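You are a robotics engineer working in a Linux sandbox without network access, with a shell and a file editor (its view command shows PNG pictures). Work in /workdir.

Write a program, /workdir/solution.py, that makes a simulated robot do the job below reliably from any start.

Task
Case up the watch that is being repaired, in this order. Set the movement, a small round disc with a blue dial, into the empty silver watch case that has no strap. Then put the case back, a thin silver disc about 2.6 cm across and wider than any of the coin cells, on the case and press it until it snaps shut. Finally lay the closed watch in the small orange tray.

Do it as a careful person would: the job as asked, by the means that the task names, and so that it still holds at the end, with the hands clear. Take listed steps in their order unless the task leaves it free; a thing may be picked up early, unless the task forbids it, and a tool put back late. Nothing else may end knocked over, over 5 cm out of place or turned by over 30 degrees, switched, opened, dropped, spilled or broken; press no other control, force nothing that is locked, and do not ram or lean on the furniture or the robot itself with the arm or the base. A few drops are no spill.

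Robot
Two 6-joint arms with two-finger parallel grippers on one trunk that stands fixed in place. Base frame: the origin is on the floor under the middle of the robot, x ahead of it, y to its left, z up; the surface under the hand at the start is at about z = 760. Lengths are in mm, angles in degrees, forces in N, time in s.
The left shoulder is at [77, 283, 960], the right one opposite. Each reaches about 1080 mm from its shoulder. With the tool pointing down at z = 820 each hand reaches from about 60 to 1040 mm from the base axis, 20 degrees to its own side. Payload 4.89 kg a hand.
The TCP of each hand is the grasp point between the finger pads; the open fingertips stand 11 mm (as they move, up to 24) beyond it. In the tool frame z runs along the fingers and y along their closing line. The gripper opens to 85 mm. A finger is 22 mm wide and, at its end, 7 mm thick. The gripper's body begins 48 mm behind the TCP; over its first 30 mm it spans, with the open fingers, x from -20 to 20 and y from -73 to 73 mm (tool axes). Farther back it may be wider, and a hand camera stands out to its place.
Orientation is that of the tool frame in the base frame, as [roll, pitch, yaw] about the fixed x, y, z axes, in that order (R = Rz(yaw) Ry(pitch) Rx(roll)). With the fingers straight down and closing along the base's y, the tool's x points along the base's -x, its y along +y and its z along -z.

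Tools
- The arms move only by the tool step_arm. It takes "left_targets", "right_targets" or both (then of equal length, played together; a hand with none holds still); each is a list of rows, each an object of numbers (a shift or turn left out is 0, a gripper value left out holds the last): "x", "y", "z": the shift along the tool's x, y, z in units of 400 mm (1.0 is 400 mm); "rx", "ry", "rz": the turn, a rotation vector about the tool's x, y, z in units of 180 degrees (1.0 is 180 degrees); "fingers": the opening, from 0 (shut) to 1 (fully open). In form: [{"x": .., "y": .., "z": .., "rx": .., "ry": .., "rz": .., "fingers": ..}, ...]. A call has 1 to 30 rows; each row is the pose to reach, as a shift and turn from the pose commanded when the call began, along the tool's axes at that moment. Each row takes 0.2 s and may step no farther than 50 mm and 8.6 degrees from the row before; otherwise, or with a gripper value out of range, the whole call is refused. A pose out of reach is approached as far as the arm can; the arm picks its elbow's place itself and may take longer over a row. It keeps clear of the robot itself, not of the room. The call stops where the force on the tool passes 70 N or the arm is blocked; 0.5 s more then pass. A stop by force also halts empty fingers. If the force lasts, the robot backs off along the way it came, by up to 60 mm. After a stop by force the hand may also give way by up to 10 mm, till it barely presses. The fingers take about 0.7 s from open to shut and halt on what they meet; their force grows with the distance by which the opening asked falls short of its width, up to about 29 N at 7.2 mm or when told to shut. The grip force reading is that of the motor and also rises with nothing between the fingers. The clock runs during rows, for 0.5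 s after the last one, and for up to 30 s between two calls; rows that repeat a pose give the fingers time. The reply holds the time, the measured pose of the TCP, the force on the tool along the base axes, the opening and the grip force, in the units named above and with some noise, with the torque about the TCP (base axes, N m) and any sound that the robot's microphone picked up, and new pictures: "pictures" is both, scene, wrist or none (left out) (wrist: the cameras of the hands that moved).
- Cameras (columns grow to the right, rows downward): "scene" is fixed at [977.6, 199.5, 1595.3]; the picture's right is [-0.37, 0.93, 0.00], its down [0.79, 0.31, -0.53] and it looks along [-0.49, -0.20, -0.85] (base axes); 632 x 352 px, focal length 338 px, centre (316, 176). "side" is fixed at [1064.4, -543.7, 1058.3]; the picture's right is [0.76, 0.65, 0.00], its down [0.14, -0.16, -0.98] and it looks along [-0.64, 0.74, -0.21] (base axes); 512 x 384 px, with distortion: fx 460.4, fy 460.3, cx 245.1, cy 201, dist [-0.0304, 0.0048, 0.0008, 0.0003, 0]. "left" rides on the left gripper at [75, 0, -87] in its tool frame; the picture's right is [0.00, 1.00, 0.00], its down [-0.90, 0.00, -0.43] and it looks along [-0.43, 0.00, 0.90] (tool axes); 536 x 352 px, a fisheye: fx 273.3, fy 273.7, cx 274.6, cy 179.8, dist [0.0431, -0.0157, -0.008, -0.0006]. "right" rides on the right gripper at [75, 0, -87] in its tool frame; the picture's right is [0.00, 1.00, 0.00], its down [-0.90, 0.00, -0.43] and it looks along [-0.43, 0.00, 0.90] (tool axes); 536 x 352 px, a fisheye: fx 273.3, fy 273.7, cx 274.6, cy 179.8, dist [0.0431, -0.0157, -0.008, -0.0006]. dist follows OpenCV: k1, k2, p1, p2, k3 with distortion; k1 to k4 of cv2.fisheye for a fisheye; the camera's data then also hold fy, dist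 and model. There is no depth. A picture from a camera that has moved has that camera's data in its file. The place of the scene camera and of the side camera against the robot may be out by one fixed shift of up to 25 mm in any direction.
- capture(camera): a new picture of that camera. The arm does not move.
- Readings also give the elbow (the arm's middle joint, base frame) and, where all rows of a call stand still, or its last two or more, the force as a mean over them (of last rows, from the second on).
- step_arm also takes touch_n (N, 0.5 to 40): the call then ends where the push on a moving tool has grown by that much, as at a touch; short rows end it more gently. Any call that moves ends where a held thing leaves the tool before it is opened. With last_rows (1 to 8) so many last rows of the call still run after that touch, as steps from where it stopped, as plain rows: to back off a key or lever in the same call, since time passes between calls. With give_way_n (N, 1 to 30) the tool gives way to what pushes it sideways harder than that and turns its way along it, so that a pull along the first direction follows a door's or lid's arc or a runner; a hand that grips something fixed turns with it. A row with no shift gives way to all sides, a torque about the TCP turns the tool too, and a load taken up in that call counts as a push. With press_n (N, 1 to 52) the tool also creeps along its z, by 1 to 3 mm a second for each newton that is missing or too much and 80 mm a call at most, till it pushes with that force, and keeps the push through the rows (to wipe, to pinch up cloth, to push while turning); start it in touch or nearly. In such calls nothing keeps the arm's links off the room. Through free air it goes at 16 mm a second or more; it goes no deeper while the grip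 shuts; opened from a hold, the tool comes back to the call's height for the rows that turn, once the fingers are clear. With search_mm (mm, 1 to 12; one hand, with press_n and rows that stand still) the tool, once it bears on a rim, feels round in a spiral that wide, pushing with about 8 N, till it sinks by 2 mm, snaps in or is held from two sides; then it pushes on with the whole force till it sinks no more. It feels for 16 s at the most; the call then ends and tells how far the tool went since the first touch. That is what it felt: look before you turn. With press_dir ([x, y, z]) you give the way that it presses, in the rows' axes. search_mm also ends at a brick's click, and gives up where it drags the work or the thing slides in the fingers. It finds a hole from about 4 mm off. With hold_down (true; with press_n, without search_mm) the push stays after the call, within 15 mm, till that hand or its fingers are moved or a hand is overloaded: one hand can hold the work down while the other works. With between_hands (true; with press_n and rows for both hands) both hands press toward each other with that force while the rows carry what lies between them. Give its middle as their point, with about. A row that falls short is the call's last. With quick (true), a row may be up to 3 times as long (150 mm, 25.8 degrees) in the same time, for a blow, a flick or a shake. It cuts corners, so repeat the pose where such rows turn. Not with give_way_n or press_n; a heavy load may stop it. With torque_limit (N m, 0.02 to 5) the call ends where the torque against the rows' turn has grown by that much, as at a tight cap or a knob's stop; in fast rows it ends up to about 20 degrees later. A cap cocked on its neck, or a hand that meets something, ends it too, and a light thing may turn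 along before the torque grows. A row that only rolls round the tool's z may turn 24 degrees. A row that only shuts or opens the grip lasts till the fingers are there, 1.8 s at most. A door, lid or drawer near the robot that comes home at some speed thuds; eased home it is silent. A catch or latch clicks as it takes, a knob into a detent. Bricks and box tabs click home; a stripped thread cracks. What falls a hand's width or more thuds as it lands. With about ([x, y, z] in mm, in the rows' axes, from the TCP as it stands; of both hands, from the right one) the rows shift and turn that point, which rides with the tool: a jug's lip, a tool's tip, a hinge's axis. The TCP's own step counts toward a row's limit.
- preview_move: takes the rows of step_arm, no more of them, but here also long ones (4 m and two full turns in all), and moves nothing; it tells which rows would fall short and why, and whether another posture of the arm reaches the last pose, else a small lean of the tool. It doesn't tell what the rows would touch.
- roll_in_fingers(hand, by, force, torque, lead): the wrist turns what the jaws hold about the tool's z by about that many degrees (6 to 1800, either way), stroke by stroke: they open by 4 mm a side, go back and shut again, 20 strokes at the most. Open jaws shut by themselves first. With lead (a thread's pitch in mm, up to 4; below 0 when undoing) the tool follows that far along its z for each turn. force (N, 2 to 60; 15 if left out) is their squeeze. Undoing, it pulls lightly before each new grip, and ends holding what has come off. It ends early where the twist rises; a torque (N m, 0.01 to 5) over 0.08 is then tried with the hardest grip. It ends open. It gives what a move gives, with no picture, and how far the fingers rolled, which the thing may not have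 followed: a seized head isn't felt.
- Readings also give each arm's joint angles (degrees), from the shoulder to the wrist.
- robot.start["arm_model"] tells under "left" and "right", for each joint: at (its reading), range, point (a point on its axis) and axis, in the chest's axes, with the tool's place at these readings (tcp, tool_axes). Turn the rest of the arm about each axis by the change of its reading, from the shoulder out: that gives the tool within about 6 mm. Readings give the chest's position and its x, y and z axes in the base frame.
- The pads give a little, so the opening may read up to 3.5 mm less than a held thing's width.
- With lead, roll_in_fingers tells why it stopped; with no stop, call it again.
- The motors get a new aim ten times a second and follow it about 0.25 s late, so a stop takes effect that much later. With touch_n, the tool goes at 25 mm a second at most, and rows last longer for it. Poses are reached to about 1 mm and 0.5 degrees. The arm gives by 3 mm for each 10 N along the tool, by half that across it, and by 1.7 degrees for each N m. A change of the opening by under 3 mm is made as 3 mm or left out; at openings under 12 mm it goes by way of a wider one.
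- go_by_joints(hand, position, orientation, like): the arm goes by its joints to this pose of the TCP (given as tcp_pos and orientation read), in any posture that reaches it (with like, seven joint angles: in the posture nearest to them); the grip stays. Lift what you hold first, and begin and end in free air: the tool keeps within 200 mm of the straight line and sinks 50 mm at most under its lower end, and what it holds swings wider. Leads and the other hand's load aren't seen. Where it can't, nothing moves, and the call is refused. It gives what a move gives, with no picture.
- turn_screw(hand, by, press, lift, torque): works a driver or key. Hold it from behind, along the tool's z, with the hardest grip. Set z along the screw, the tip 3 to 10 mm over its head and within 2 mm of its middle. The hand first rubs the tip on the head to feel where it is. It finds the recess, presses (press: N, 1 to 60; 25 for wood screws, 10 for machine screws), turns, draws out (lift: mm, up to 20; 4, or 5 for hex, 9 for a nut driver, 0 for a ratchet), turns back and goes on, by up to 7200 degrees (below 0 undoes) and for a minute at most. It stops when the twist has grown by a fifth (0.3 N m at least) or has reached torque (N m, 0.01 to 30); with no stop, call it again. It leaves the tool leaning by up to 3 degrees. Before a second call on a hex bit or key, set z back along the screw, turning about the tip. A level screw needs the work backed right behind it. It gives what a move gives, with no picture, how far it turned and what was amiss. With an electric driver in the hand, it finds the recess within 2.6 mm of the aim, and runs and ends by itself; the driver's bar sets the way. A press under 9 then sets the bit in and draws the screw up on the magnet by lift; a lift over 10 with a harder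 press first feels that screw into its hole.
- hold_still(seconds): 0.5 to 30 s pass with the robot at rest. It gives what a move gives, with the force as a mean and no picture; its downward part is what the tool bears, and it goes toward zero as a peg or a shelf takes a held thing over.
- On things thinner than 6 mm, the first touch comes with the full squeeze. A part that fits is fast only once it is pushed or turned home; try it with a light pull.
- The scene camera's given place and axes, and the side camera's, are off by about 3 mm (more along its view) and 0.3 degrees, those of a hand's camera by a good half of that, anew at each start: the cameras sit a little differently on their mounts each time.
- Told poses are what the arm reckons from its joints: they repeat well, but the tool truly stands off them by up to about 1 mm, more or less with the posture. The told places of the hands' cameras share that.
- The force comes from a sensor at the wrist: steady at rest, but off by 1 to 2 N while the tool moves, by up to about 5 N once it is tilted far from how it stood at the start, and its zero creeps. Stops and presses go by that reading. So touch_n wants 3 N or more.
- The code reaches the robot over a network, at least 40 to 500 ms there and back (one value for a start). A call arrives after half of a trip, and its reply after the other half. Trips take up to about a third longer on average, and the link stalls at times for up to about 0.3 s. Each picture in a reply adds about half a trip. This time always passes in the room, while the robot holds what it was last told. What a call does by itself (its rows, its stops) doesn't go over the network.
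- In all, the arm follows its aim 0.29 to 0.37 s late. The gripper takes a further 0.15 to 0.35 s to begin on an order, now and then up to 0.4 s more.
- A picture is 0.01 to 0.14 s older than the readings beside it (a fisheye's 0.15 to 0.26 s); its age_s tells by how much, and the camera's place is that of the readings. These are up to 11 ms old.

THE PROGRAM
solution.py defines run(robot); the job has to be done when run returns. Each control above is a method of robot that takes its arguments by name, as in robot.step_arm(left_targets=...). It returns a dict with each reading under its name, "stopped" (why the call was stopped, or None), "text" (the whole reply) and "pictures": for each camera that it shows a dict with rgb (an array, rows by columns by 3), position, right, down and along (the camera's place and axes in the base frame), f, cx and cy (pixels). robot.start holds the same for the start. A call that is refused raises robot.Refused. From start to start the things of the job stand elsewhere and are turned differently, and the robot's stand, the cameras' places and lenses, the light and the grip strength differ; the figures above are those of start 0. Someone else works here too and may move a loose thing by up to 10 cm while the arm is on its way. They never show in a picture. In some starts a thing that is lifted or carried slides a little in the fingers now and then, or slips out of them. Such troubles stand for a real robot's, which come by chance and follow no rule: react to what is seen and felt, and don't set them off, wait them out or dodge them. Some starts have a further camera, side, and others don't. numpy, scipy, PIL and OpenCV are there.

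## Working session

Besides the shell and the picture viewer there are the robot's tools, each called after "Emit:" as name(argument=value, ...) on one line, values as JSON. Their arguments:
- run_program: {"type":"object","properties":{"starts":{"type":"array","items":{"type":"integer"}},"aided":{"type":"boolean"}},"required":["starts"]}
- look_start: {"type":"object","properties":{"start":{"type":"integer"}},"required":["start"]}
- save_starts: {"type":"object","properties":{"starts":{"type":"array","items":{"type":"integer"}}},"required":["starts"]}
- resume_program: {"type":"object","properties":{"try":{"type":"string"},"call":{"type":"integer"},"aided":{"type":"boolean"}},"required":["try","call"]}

Start 0 reads:
time_s: 0.0
left_tcp_pos: [714.5, 365.5, 984.0]
left_orientation: [180.0, 0.0, 180.0]
left_force: [0.0, 0.0, 0.0]
left_wrist_torque: [0.0, 0.0, 0.0]
left_width: 85.1
left_grasp_force: 0.0
left_joint angles: [-7.0, 23.7, 0.0, 84.6, 108.3, 90.0, -7.0]
left_elbow: [229.9, 434.0, 1348.8]
right_tcp_pos: [675.5, -235.4, 1027.2]
right_orientation: [-180.0, 0.0, -179.9]
right_force: [0.0, 0.0, 0.0]
right_wrist_torque: [0.0, 0.0, 0.0]
right_width: 85.1
right_grasp_force: 0.1
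right_joint angles: [4.6, 20.2, 0.0, 83.0, 103.3, 90.0, 4.6]
right_elbow: [206.1, -401.1, 1359.0]
chest position: [0.1, 0.1, 959.9]
chest axes: [[1.0, 0.0, 0.0], [0.0, 1.0, 0.0], [0.0, 0.0, 1.0]]
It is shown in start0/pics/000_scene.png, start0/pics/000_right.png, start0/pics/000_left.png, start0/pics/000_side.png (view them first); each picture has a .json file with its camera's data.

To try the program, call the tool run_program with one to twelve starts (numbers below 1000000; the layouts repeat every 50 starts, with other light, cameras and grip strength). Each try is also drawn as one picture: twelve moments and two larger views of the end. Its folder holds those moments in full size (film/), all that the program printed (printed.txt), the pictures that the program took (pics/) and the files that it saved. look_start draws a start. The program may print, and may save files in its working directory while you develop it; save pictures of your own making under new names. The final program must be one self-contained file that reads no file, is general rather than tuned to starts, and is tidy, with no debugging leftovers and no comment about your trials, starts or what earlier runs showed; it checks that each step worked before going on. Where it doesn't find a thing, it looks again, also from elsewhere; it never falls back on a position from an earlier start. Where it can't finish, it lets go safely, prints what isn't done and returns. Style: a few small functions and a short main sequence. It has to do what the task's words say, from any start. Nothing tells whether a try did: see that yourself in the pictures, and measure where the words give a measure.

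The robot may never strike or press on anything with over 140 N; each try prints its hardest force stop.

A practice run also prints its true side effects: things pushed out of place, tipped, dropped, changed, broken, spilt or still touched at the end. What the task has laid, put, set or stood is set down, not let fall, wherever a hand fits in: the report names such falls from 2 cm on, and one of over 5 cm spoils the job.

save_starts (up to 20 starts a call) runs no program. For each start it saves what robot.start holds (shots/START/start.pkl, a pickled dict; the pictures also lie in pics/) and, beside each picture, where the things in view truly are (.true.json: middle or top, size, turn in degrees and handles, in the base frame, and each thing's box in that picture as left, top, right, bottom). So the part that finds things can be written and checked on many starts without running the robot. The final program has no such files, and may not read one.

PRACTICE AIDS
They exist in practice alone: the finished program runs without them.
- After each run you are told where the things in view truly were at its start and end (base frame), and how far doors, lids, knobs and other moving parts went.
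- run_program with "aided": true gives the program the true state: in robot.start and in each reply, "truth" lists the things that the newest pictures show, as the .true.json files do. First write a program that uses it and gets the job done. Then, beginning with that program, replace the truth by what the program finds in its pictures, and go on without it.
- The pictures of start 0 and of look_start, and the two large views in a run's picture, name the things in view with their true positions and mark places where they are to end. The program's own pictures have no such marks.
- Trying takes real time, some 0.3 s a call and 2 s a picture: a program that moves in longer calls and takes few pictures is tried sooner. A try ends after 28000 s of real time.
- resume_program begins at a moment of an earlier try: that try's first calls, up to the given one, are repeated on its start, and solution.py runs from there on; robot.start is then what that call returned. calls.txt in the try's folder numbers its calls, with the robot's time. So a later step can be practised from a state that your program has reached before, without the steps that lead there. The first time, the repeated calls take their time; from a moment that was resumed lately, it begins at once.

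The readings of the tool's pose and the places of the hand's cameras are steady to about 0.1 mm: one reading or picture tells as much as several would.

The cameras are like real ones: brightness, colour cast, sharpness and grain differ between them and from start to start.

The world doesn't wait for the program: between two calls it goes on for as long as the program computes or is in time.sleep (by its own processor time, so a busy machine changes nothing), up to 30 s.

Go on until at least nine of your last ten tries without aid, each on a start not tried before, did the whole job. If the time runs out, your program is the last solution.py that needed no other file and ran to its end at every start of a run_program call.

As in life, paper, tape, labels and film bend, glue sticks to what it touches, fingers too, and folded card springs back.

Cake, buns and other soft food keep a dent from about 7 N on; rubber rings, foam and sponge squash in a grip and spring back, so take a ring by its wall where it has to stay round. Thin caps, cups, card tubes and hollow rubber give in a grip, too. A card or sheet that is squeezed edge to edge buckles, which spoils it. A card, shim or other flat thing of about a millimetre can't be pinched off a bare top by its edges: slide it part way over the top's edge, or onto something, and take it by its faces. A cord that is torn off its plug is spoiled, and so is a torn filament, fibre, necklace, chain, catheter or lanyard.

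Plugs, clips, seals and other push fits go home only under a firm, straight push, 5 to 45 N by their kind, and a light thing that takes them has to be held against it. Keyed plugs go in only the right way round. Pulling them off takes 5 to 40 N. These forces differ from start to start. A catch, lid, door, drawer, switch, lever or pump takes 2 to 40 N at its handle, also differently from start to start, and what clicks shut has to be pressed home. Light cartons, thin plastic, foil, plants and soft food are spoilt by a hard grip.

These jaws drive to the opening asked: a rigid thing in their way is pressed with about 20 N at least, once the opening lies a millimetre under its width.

```bash
cd /workdir; ls -laR . | head -50; cat start0/pics/*.json; nproc; python3 --version
```

```text
.:
total 16
drwxr-xr-x  4 agent agent 4096 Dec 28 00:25 .
drwxr-xr-x 22 root  root  4096 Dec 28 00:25 ..
drwxr-xr-x  2 agent agent 4096 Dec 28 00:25 pics
drwxr-xr-x  3 agent agent 4096 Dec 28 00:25 start0

./pics:
total 8
drwxr-xr-x 2 agent agent 4096 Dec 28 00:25 .
drwxr-xr-x 4 agent agent 4096 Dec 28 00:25 ..

./start0:
total 12
drwxr-xr-x 3 agent agent 4096 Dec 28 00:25 .
drwxr-xr-x 4 agent agent 4096 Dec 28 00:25 ..
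drwxr-xr-x 2 agent agent 4096 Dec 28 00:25 pics

./start0/pics:
total 1424
drwxr-xr-x 2 agent agent   4096 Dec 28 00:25 .
drwxr-xr-x 3 agent agent   4096 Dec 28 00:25 ..
-rw-r--r-- 1 agent agent    272 Jan  1  1970 000_left.json
-rw-r--r-- 1 agent agent 328239 Jan  1  1970 000_left.png
-rw-r--r-- 1 agent agent    272 Jan  1  1970 000_right.json
-rw-r--r-- 1 agent agent 327720 Jan  1  1970 000_right.png
-rw-r--r-- 1 agent agent    195 Jan  1  1970 000_scene.json
-rw-r--r-- 1 agent agent 423765 Jan  1  1970 000_scene.png
-rw-r--r-- 1 agent agent    275 Jan  1  1970 000_side.json
-rw-r--r-- 1 agent agent 340082 Jan  1  1970 000_side.png
{"position": [638.7, 365.2, 1070.4], "right": [-0.0005, 1.0, -0.0007], "down": [0.9027, 0.0008, 0.4303], "along": [0.4303, -0.0003, -0.9027], "f": 273.3, "cx": 274.6, "cy": 179.8, "fy": 273.7, "dist": [0.0431, -0.0157, -0.008, -0.0006], "model": "fisheye", "age_s": 0.171}{"position": [600.3, -235.4, 1115.7], "right": [-0.0015, 1.0, -0.0003], "down": [0.9025, 0.0015, 0.4306], "along": [0.4306, 0.0004, -0.9025], "f": 273.3, "cx": 274.6, "cy": 179.8, "fy": 273.7, "dist": [0.0431, -0.0157, -0.008, -0.0006], "model": "fisheye", "age_s": 0.203}{"position": [977.6, 199.5, 1595.3], "right": [-0.3715, 0.9284, 0.0], "down": [0.786, 0.3146, -0.5322], "along": [-0.4941, -0.1977, -0.8466], "f": 338.2, "cx": 316.0, "cy": 176.0, "age_s": 0.082}{"position": [1064.4, -543.7, 1058.3], "right": [0.7594, 0.6506, 0.0], "down": [0.1381, -0.1612, -0.9772], "along": [-0.6358, 0.7421, -0.2123], "f": 460.4, "cx": 245.1, "cy": 201.0, "fy": 460.3, "dist": [-0.0304, 0.0048, 0.0008, 0.0003, 0], "model": "radial", "age_s": 0.044}2
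Python 3.13.15
```

View /workdir/start0/pics/000_scene.png

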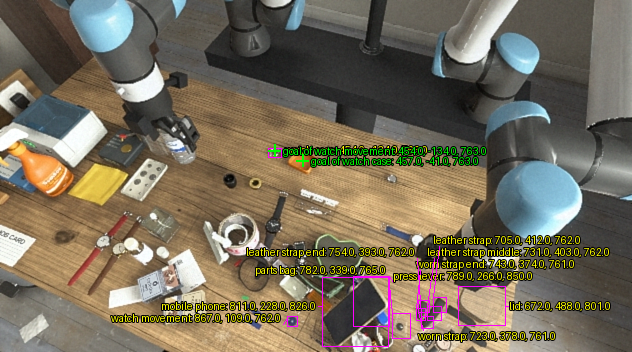

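View /workdir/start0/pics/000_right.png

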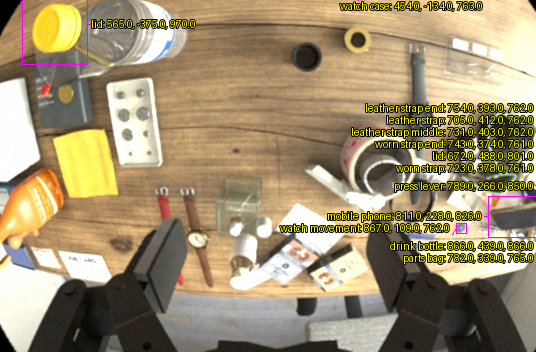

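View /workdir/start0/pics/000_left.png

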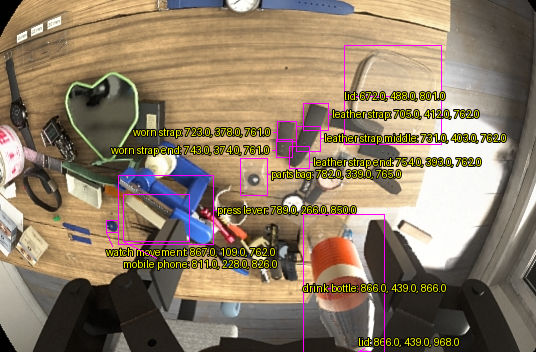

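View /workdir/start0/pics/000_side.png

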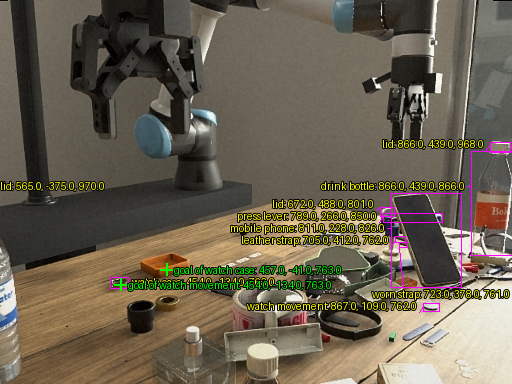

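Emit:
save_starts(starts=[0,1,2,3,4,5,6,7,8,9,10,11,12,13,14,15,16,17,18,19])

```text
shots/0: start.pkl, pics/000_scene.true.json, pics/000_right.true.json, pics/000_left.true.json, pics/000_side.true.json
shots/1: start.pkl, pics/000_scene.true.json, pics/000_right.true.json, pics/000_left.true.json, pics/000_side.true.json
shots/2: start.pkl, pics/000_scene.true.json, pics/000_right.true.json, pics/000_left.true.json, pics/000_side.true.json
shots/3: start.pkl, pics/000_scene.true.json, pics/000_right.true.json, pics/000_left.true.json, pics/000_side.true.json
shots/4: start.pkl, pics/000_scene.true.json, pics/000_right.true.json, pics/000_left.true.json, pics/000_side.true.json
shots/5: start.pkl, pics/000_scene.true.json, pics/000_right.true.json, pics/000_left.true.json, pics/000_side.true.json
shots/6: start.pkl, pics/000_scene.true.json, pics/000_right.true.json, pics/000_left.true.json, pics/000_side.true.json
shots/7: start.pkl, pics/000_scene.true.json, pics/000_right.true.json, pics/000_left.true.json, pics/000_side.true.json
shots/8: start.pkl, pics/000_scene.true.json, pics/000_right.true.json, pics/000_left.true.json, pics/000_side.true.json
shots/9: start.pkl, pics/000_scene.true.json, pics/000_right.true.json, pics/000_left.true.json, pics/000_side.true.json
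shots/10: start.pkl, pics/000_scene.true.json, pics/000_right.true.json, pics/000_left.true.json, pics/000_side.true.json
shots/11: start.pkl, pics/000_scene.true.json, pics/000_right.true.json, pics/000_left.true.json, pics/000_side.true.json
shots/12: start.pkl, pics/000_scene.true.json, pics/000_right.true.json, pics/000_left.true.json, pics/000_side.true.json
shots/13: start.pkl, pics/000_scene.true.json, pics/000_right.true.json, pics/000_left.true.json, pics/000_side.true.json
shots/14: start.pkl, pics/000_scene.true.json, pics/000_right.true.json, pics/000_left.true.json, pics/000_side.true.json
shots/15: start.pkl, pics/000_scene.true.json, pics/000_right.true.json, pics/000_left.true.json, pics/000_side.true.json
shots/16: start.pkl, pics/000_scene.true.json, pics/000_right.true.json, pics/000_left.true.json, pics/000_side.true.json
shots/17: start.pkl, pics/000_scene.true.json, pics/000_right.true.json, pics/000_left.true.json, pics/000_side.true.json
shots/18: start.pkl, pics/000_scene.true.json, pics/000_right.true.json, pics/000_left.true.json, pics/000_side.true.json
shots/19: start.pkl, pics/000_scene.true.json, pics/000_right.true.json, pics/000_left.true.json, pics/000_side.true.json
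```

```bash
cd /workdir; ls shots/0 shots/0/pics; cat shots/0/pics/000_scene.true.json; echo; python3 -c "
import pickle
s=pickle.load(open('shots/0/start.pkl','rb'))
for k,v in s.items():
    if k=='pictures':
        for c,p in v.items(): print(c,{a:(b if a!='rgb' else b.shape) for a,b in p.items()})
    else: print(k,v)
"
```

```text
shots/0:
pics
start.pkl

shots/0/pics:
000_left.json
000_left.png
000_left.true.json
000_right.json
000_right.png
000_right.true.json
000_scene.json
000_scene.png
000_scene.true.json
000_side.json
000_side.png
000_side.true.json
{"time_s": 0.0, "things": [{"name": "watch movement", "centre": [867.0, 109.0, 762.0], "size": [21.0, 21.0, 5.0], "yaw": 90.0, "tilt": 0, "foot_top_z": [760.0, 765.0], "box": [287, 316, 297, 326]}, {"name": "watch case well", "top": [454.0, -134.0, 763.0], "size": [23.0, 23.0], "yaw": -126.0}, {"name": "watch case", "centre": [454.0, -134.0, 763.0], "size": [37.0, 27.0, 7.0], "yaw": -48.0, "tilt": 0, "foot_top_z": [760.0, 767.0], "box": [268, 148, 281, 157]}, {"name": "orange parts tray", "top": [457.0, -41.0, 763.0], "size": [60.0, 50.0], "yaw": 86.0}, {"name": "lid", "centre": [866.0, 439.0, 968.0], "size": [33.0, 33.0, 16.0], "yaw": 70.0, "tilt": 0, "foot_top_z": [960.0, 976.0]}, {"name": "press lever", "centre": [789.0, 266.0, 850.0], "moves": "turns", "axis": [-0.79, 0.62, 0.0], "pivot": [747.0, 213.0, 850.0], "now": 0.0, "shut_open": [-59.0, 7.0], "box": [353, 276, 389, 326]}, {"name": "lid", "centre": [565.0, -375.0, 970.0], "size": [32.0, 32.0, 13.0], "yaw": 90.0, "tilt": 0, "foot_top_z": [963.0, 976.0]}, {"name": "drink bottle", "centre": [866.0, 439.0, 866.0], "size": [58.0, 58.0, 213.0], "yaw": 70.0, "tilt": 0, "foot_top_z": [760.0, 973.0]}, {"name": "lid", "centre": [672.0, 488.0, 801.0], "size": [90.0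, 90.0, 10.0], "yaw": 76.0, "tilt": 0, "foot_top_z": [796.0, 806.0], "box": [458, 286, 505, 325]}, {"name": "worn strap", "centre": [723.0, 378.0, 761.0], "size": [21.0, 18.0, 3.0], "yaw": -10.0, "tilt": 0, "foot_top_z": [760.0, 763.0], "box": [418, 300, 429, 312]}, {"name": "worn strap end", "centre": [743.0, 374.0, 761.0], "moves": "turns", "axis": [0.17, 0.99, 0.0], "pivot": [733.0, 376.0, 761.0], "now": -0.0, "shut_open": [-70.0, 70.0], "box": [416, 308, 425, 320]}, {"name": "leather strap middle", "centre": [731.0, 403.0, 762.0], "moves": "turns", "axis": [0.37, 0.93, 0.0], "pivot": [718.0, 408.0, 762.0], "now": 0.0, "shut_open": [-70.0, 70.0], "box": [427, 306, 441, 320]}, {"name": "leather strap", "centre": [705.0, 412.0, 762.0], "size": [29.0, 23.0, 4.0], "yaw": 158.0, "tilt": 0, "foot_top_z": [760.0, 764.0], "box": [433, 297, 446, 312]}, {"name": "leather strap end", "centre": [754.0, 393.0, 762.0], "moves": "turns", "axis": [0.37, 0.93, 0.0], "pivot": [744.0, 398.0, 762.0], "now": 0.0, "shut_open": [-70.0, 70.0], "box": [421, 316, 433, 328]}, {"name": "mobile phone", "centre": [811.0, 228.0, 826.0], "size": [70.0, 168.0, 10.0], "yaw": 51.0, "tilt": 48, "foot_top_z": [760.0, 893.0], "box": [322, 277, 388, 346]}, {"name": "parts bag", "centre": [782.0, 339.0, 765.0], "corners": [[758.0, 354.0, 766.0], [759.0, 322.0, 767.0], [809.0, 325.0, 763.0], [806.0, 357.0, 765.0]], "top_z": 773.0, "own_corners": [[809.0, 325.0, 763.0], [806.0, 357.0, 765.0], [758.0, 354.0, 766.0], [759.0, 322.0, 767.0]], "lies_open": 1.0, "box": [392, 313, 410, 338]}]}
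stopped None
text time_s: 0.0
left_tcp_pos: [714.5, 365.5, 984.0]
left_orientation: [180.0, 0.0, 180.0]
left_force: [0.0, 0.0, 0.0]
left_wrist_torque: [0.0, 0.0, 0.0]
left_width: 85.1
left_grasp_force: 0.0
left_joint angles: [-7.0, 23.7, 0.0, 84.6, 108.3, 90.0, -7.0]
left_elbow: [229.9, 434.0, 1348.8]
right_tcp_pos: [675.5, -235.4, 1027.2]
right_orientation: [-180.0, 0.0, -179.9]
right_force: [0.0, 0.0, 0.0]
right_wrist_torque: [0.0, 0.0, 0.0]
right_width: 85.1
right_grasp_force: 0.1
right_joint angles: [4.6, 20.2, 0.0, 83.0, 103.3, 90.0, 4.6]
right_elbow: [206.1, -401.1, 1359.0]
chest position: [0.1, 0.1, 959.9]
chest axes: [[1.0, 0.0, 0.0], [0.0, 1.0, 0.0], [0.0, 0.0, 1.0]]
time_s 0.0
left_tcp_pos [714.5, 365.5, 984.0]
left_orientation [180.0, 0.0, 180.0]
left_force [0.0, 0.0, 0.0]
left_wrist_torque [0.0, 0.0, 0.0]
left_width 85.1
left_grasp_force 0.0
left_joint angles [-7.0, 23.7, 0.0, 84.6, 108.3, 90.0, -7.0]
left_elbow [229.9, 434.0, 1348.8]
right_tcp_pos [675.5, -235.4, 1027.2]
right_orientation [-180.0, 0.0, -179.9]
right_force [0.0, 0.0, 0.0]
right_wrist_torque [0.0, 0.0, 0.0]
right_width 85.1
right_grasp_force 0.1
right_joint angles [4.6, 20.2, 0.0, 83.0, 103.3, 90.0, 4.6]
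right_elbow [206.1, -401.1, 1359.0]
chest position [0.1, 0.1, 959.9]
chest axes [[1.0, 0.0, 0.0], [0.0, 1.0, 0.0], [0.0, 0.0, 1.0]]
scene {'position': array([ 977.6,  199.5, 1595.3]), 'right': array([-0.3715,  0.9284,  0.    ]), 'down': array([ 0.786 ,  0.3146, -0.5322]), 'along': array([-0.4941, -0.1977, -0.8466]), 'f': 338.2, 'cx': 316.0, 'cy': 176.0, 'age_s': 0.082, 'rgb': (352, 632, 3)}
right {'position': array([ 600.3, -235.4, 1115.7]), 'right': array([-1.5e-03,  1.0e+00, -3.0e-04]), 'down': array([0.9025, 0.0015, 0.4306]), 'along': array([ 4.306e-01,  4.000e-04, -9.025e-01]), 'f': 273.3, 'cx': 274.6, 'cy': 179.8, 'fy': 273.7, 'dist': array([ 0.0431, -0.0157, -0.008 , -0.0006]), 'model': 'fisheye', 'age_s': 0.203, 'rgb': (352, 536, 3)}
left {'position': array([ 638.7,  365.2, 1070.4]), 'right': array([-5.e-04,  1.e+00, -7.e-04]), 'down': array([9.027e-01, 8.000e-04, 4.303e-01]), 'along': array([ 4.303e-01, -3.000e-04, -9.027e-01]), 'f': 273.3, 'cx': 274.6, 'cy': 179.8, 'fy': 273.7, 'dist': array([ 0.0431, -0.0157, -0.008 , -0.0006]), 'model': 'fisheye', 'age_s': 0.171, 'rgb': (352, 536, 3)}
side {'position': array([1064.4, -543.7, 1058.3]), 'right': array([0.7594, 0.6506, 0.    ]), 'down': array([ 0.1381, -0.1612, -0.9772]), 'along': array([-0.6358,  0.7421, -0.2123]), 'f': 460.4, 'cx': 245.1, 'cy': 201.0, 'fy': 460.3, 'dist': array([-0.0304,  0.0048,  0.0008,  0.0003,  0.    ]), 'model': 'radial', 'age_s': 0.044, 'rgb': (384, 512, 3)}
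arm_model {'left': {'at': [-7.02, 23.69, 0.0, 84.63, 108.34, 90.0, -7.02], 'range': [[-170.0, 170.0], [-95.0, 112.0], [0.0, 0.0], [2.0, 164.0], [-66.0, 273.0], [-170.0, 170.0], [-175.0, 175.0]], 'point': [[60.0, 420.0, 0.0], [76.9, 283.0, 0.0], [76.9, 283.0, 0.0], [230.3, 433.9, 389.2], [599.7, 479.4, 266.0], [615.2, 353.3, 266.0], [714.5, 365.5, 166.0]], 'axis': [[0.0, 0.0, -1.0], [-0.1222, 0.9925, 0.0], [0.0, 0.0, 0.0], [-0.1222, 0.9925, 0.0], [0.1222, -0.9925, 0.0], [0.9925, 0.1222, 0.0003], [-0.0003, -0.0001, 1.0]], 'slides': [False, False, False, False, False, False, False], 'tcp': [714.5, 365.6, 24.0], 'tool_axes': [[-1.0, 0.0001, -0.0003], [0.0001, 1.0, 0.0001], [0.0003, 0.0001, -1.0]]}, 'right': {'at': [4.65, 20.19, 0.0, 83.03, 103.26, 89.96, 4.58], 'range': [[-170.0, 170.0], [-95.0, 112.0], [0.0, 0.0], [2.0, 164.0], [-66.0, 273.0], [-170.0, 170.0], [-175.0, 175.0]], 'point': [[60.0, -420.0, 0.0], [48.8, -282.5, 0.0], [48.8, -282.5, 0.0], [205.6, -401.1, 398.9], [586.0, -370.2, 309.3], [575.7, -243.6, 309.3], [675.4, -235.4, 209.4]], 'axis': [[0.0, 0.0, 1.0], [-0.0811, 0.9967, 0.0], [0.0, 0.0, 0.0], [-0.0811, 0.9967, 0.0], [0.0811, -0.9967, 0.0], [-0.9967, -0.0811, -0.0008], [0.0007, 0.0007, -1.0]], 'slides': [False, False, False, False, False, False, False], 'tcp': [675.5, -235.3, 67.3], 'tool_axes': [[-1.0, -0.0012, -0.0007], [-0.0012, 1.0, 0.0007], [0.0007, 0.0007, -1.0]]}}
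```

Emit:
save_starts(starts=[20,21,22,23,24,25,26,27,28,29,30,31,32,33,34,35,36,37,38,39])

```text
shots/20: start.pkl, pics/000_scene.true.json, pics/000_right.true.json, pics/000_left.true.json, pics/000_side.true.json
shots/21: start.pkl, pics/000_scene.true.json, pics/000_right.true.json, pics/000_left.true.json, pics/000_side.true.json
shots/22: start.pkl, pics/000_scene.true.json, pics/000_right.true.json, pics/000_left.true.json, pics/000_side.true.json
shots/23: start.pkl, pics/000_scene.true.json, pics/000_right.true.json, pics/000_left.true.json, pics/000_side.true.json
shots/24: start.pkl, pics/000_scene.true.json, pics/000_right.true.json, pics/000_left.true.json, pics/000_side.true.json
shots/25: start.pkl, pics/000_scene.true.json, pics/000_right.true.json, pics/000_left.true.json, pics/000_side.true.json
shots/26: start.pkl, pics/000_scene.true.json, pics/000_right.true.json, pics/000_left.true.json, pics/000_side.true.json
shots/27: start.pkl, pics/000_scene.true.json, pics/000_right.true.json, pics/000_left.true.json, pics/000_side.true.json
shots/28: start.pkl, pics/000_scene.true.json, pics/000_right.true.json, pics/000_left.true.json, pics/000_side.true.json
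shots/29: start.pkl, pics/000_scene.true.json, pics/000_right.true.json, pics/000_left.true.json, pics/000_side.true.json
shots/30: start.pkl, pics/000_scene.true.json, pics/000_right.true.json, pics/000_left.true.json, pics/000_side.true.json
shots/31: start.pkl, pics/000_scene.true.json, pics/000_right.true.json, pics/000_left.true.json, pics/000_side.true.json
shots/32: start.pkl, pics/000_scene.true.json, pics/000_right.true.json, pics/000_left.true.json, pics/000_side.true.json
shots/33: start.pkl, pics/000_scene.true.json, pics/000_right.true.json, pics/000_left.true.json, pics/000_side.true.json
shots/34: start.pkl, pics/000_scene.true.json, pics/000_right.true.json, pics/000_left.true.json, pics/000_side.true.json
shots/35: start.pkl, pics/000_scene.true.json, pics/000_right.true.json, pics/000_left.true.json, pics/000_side.true.json
shots/36: start.pkl, pics/000_scene.true.json, pics/000_right.true.json, pics/000_left.true.json, pics/000_side.true.json
shots/37: start.pkl, pics/000_scene.true.json, pics/000_right.true.json, pics/000_left.true.json, pics/000_side.true.json
shots/38: start.pkl, pics/000_scene.true.json, pics/000_right.true.json, pics/000_left.true.json, pics/000_side.true.json
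shots/39: start.pkl, pics/000_scene.true.json, pics/000_right.true.json, pics/000_left.true.json, pics/000_side.true.json
```

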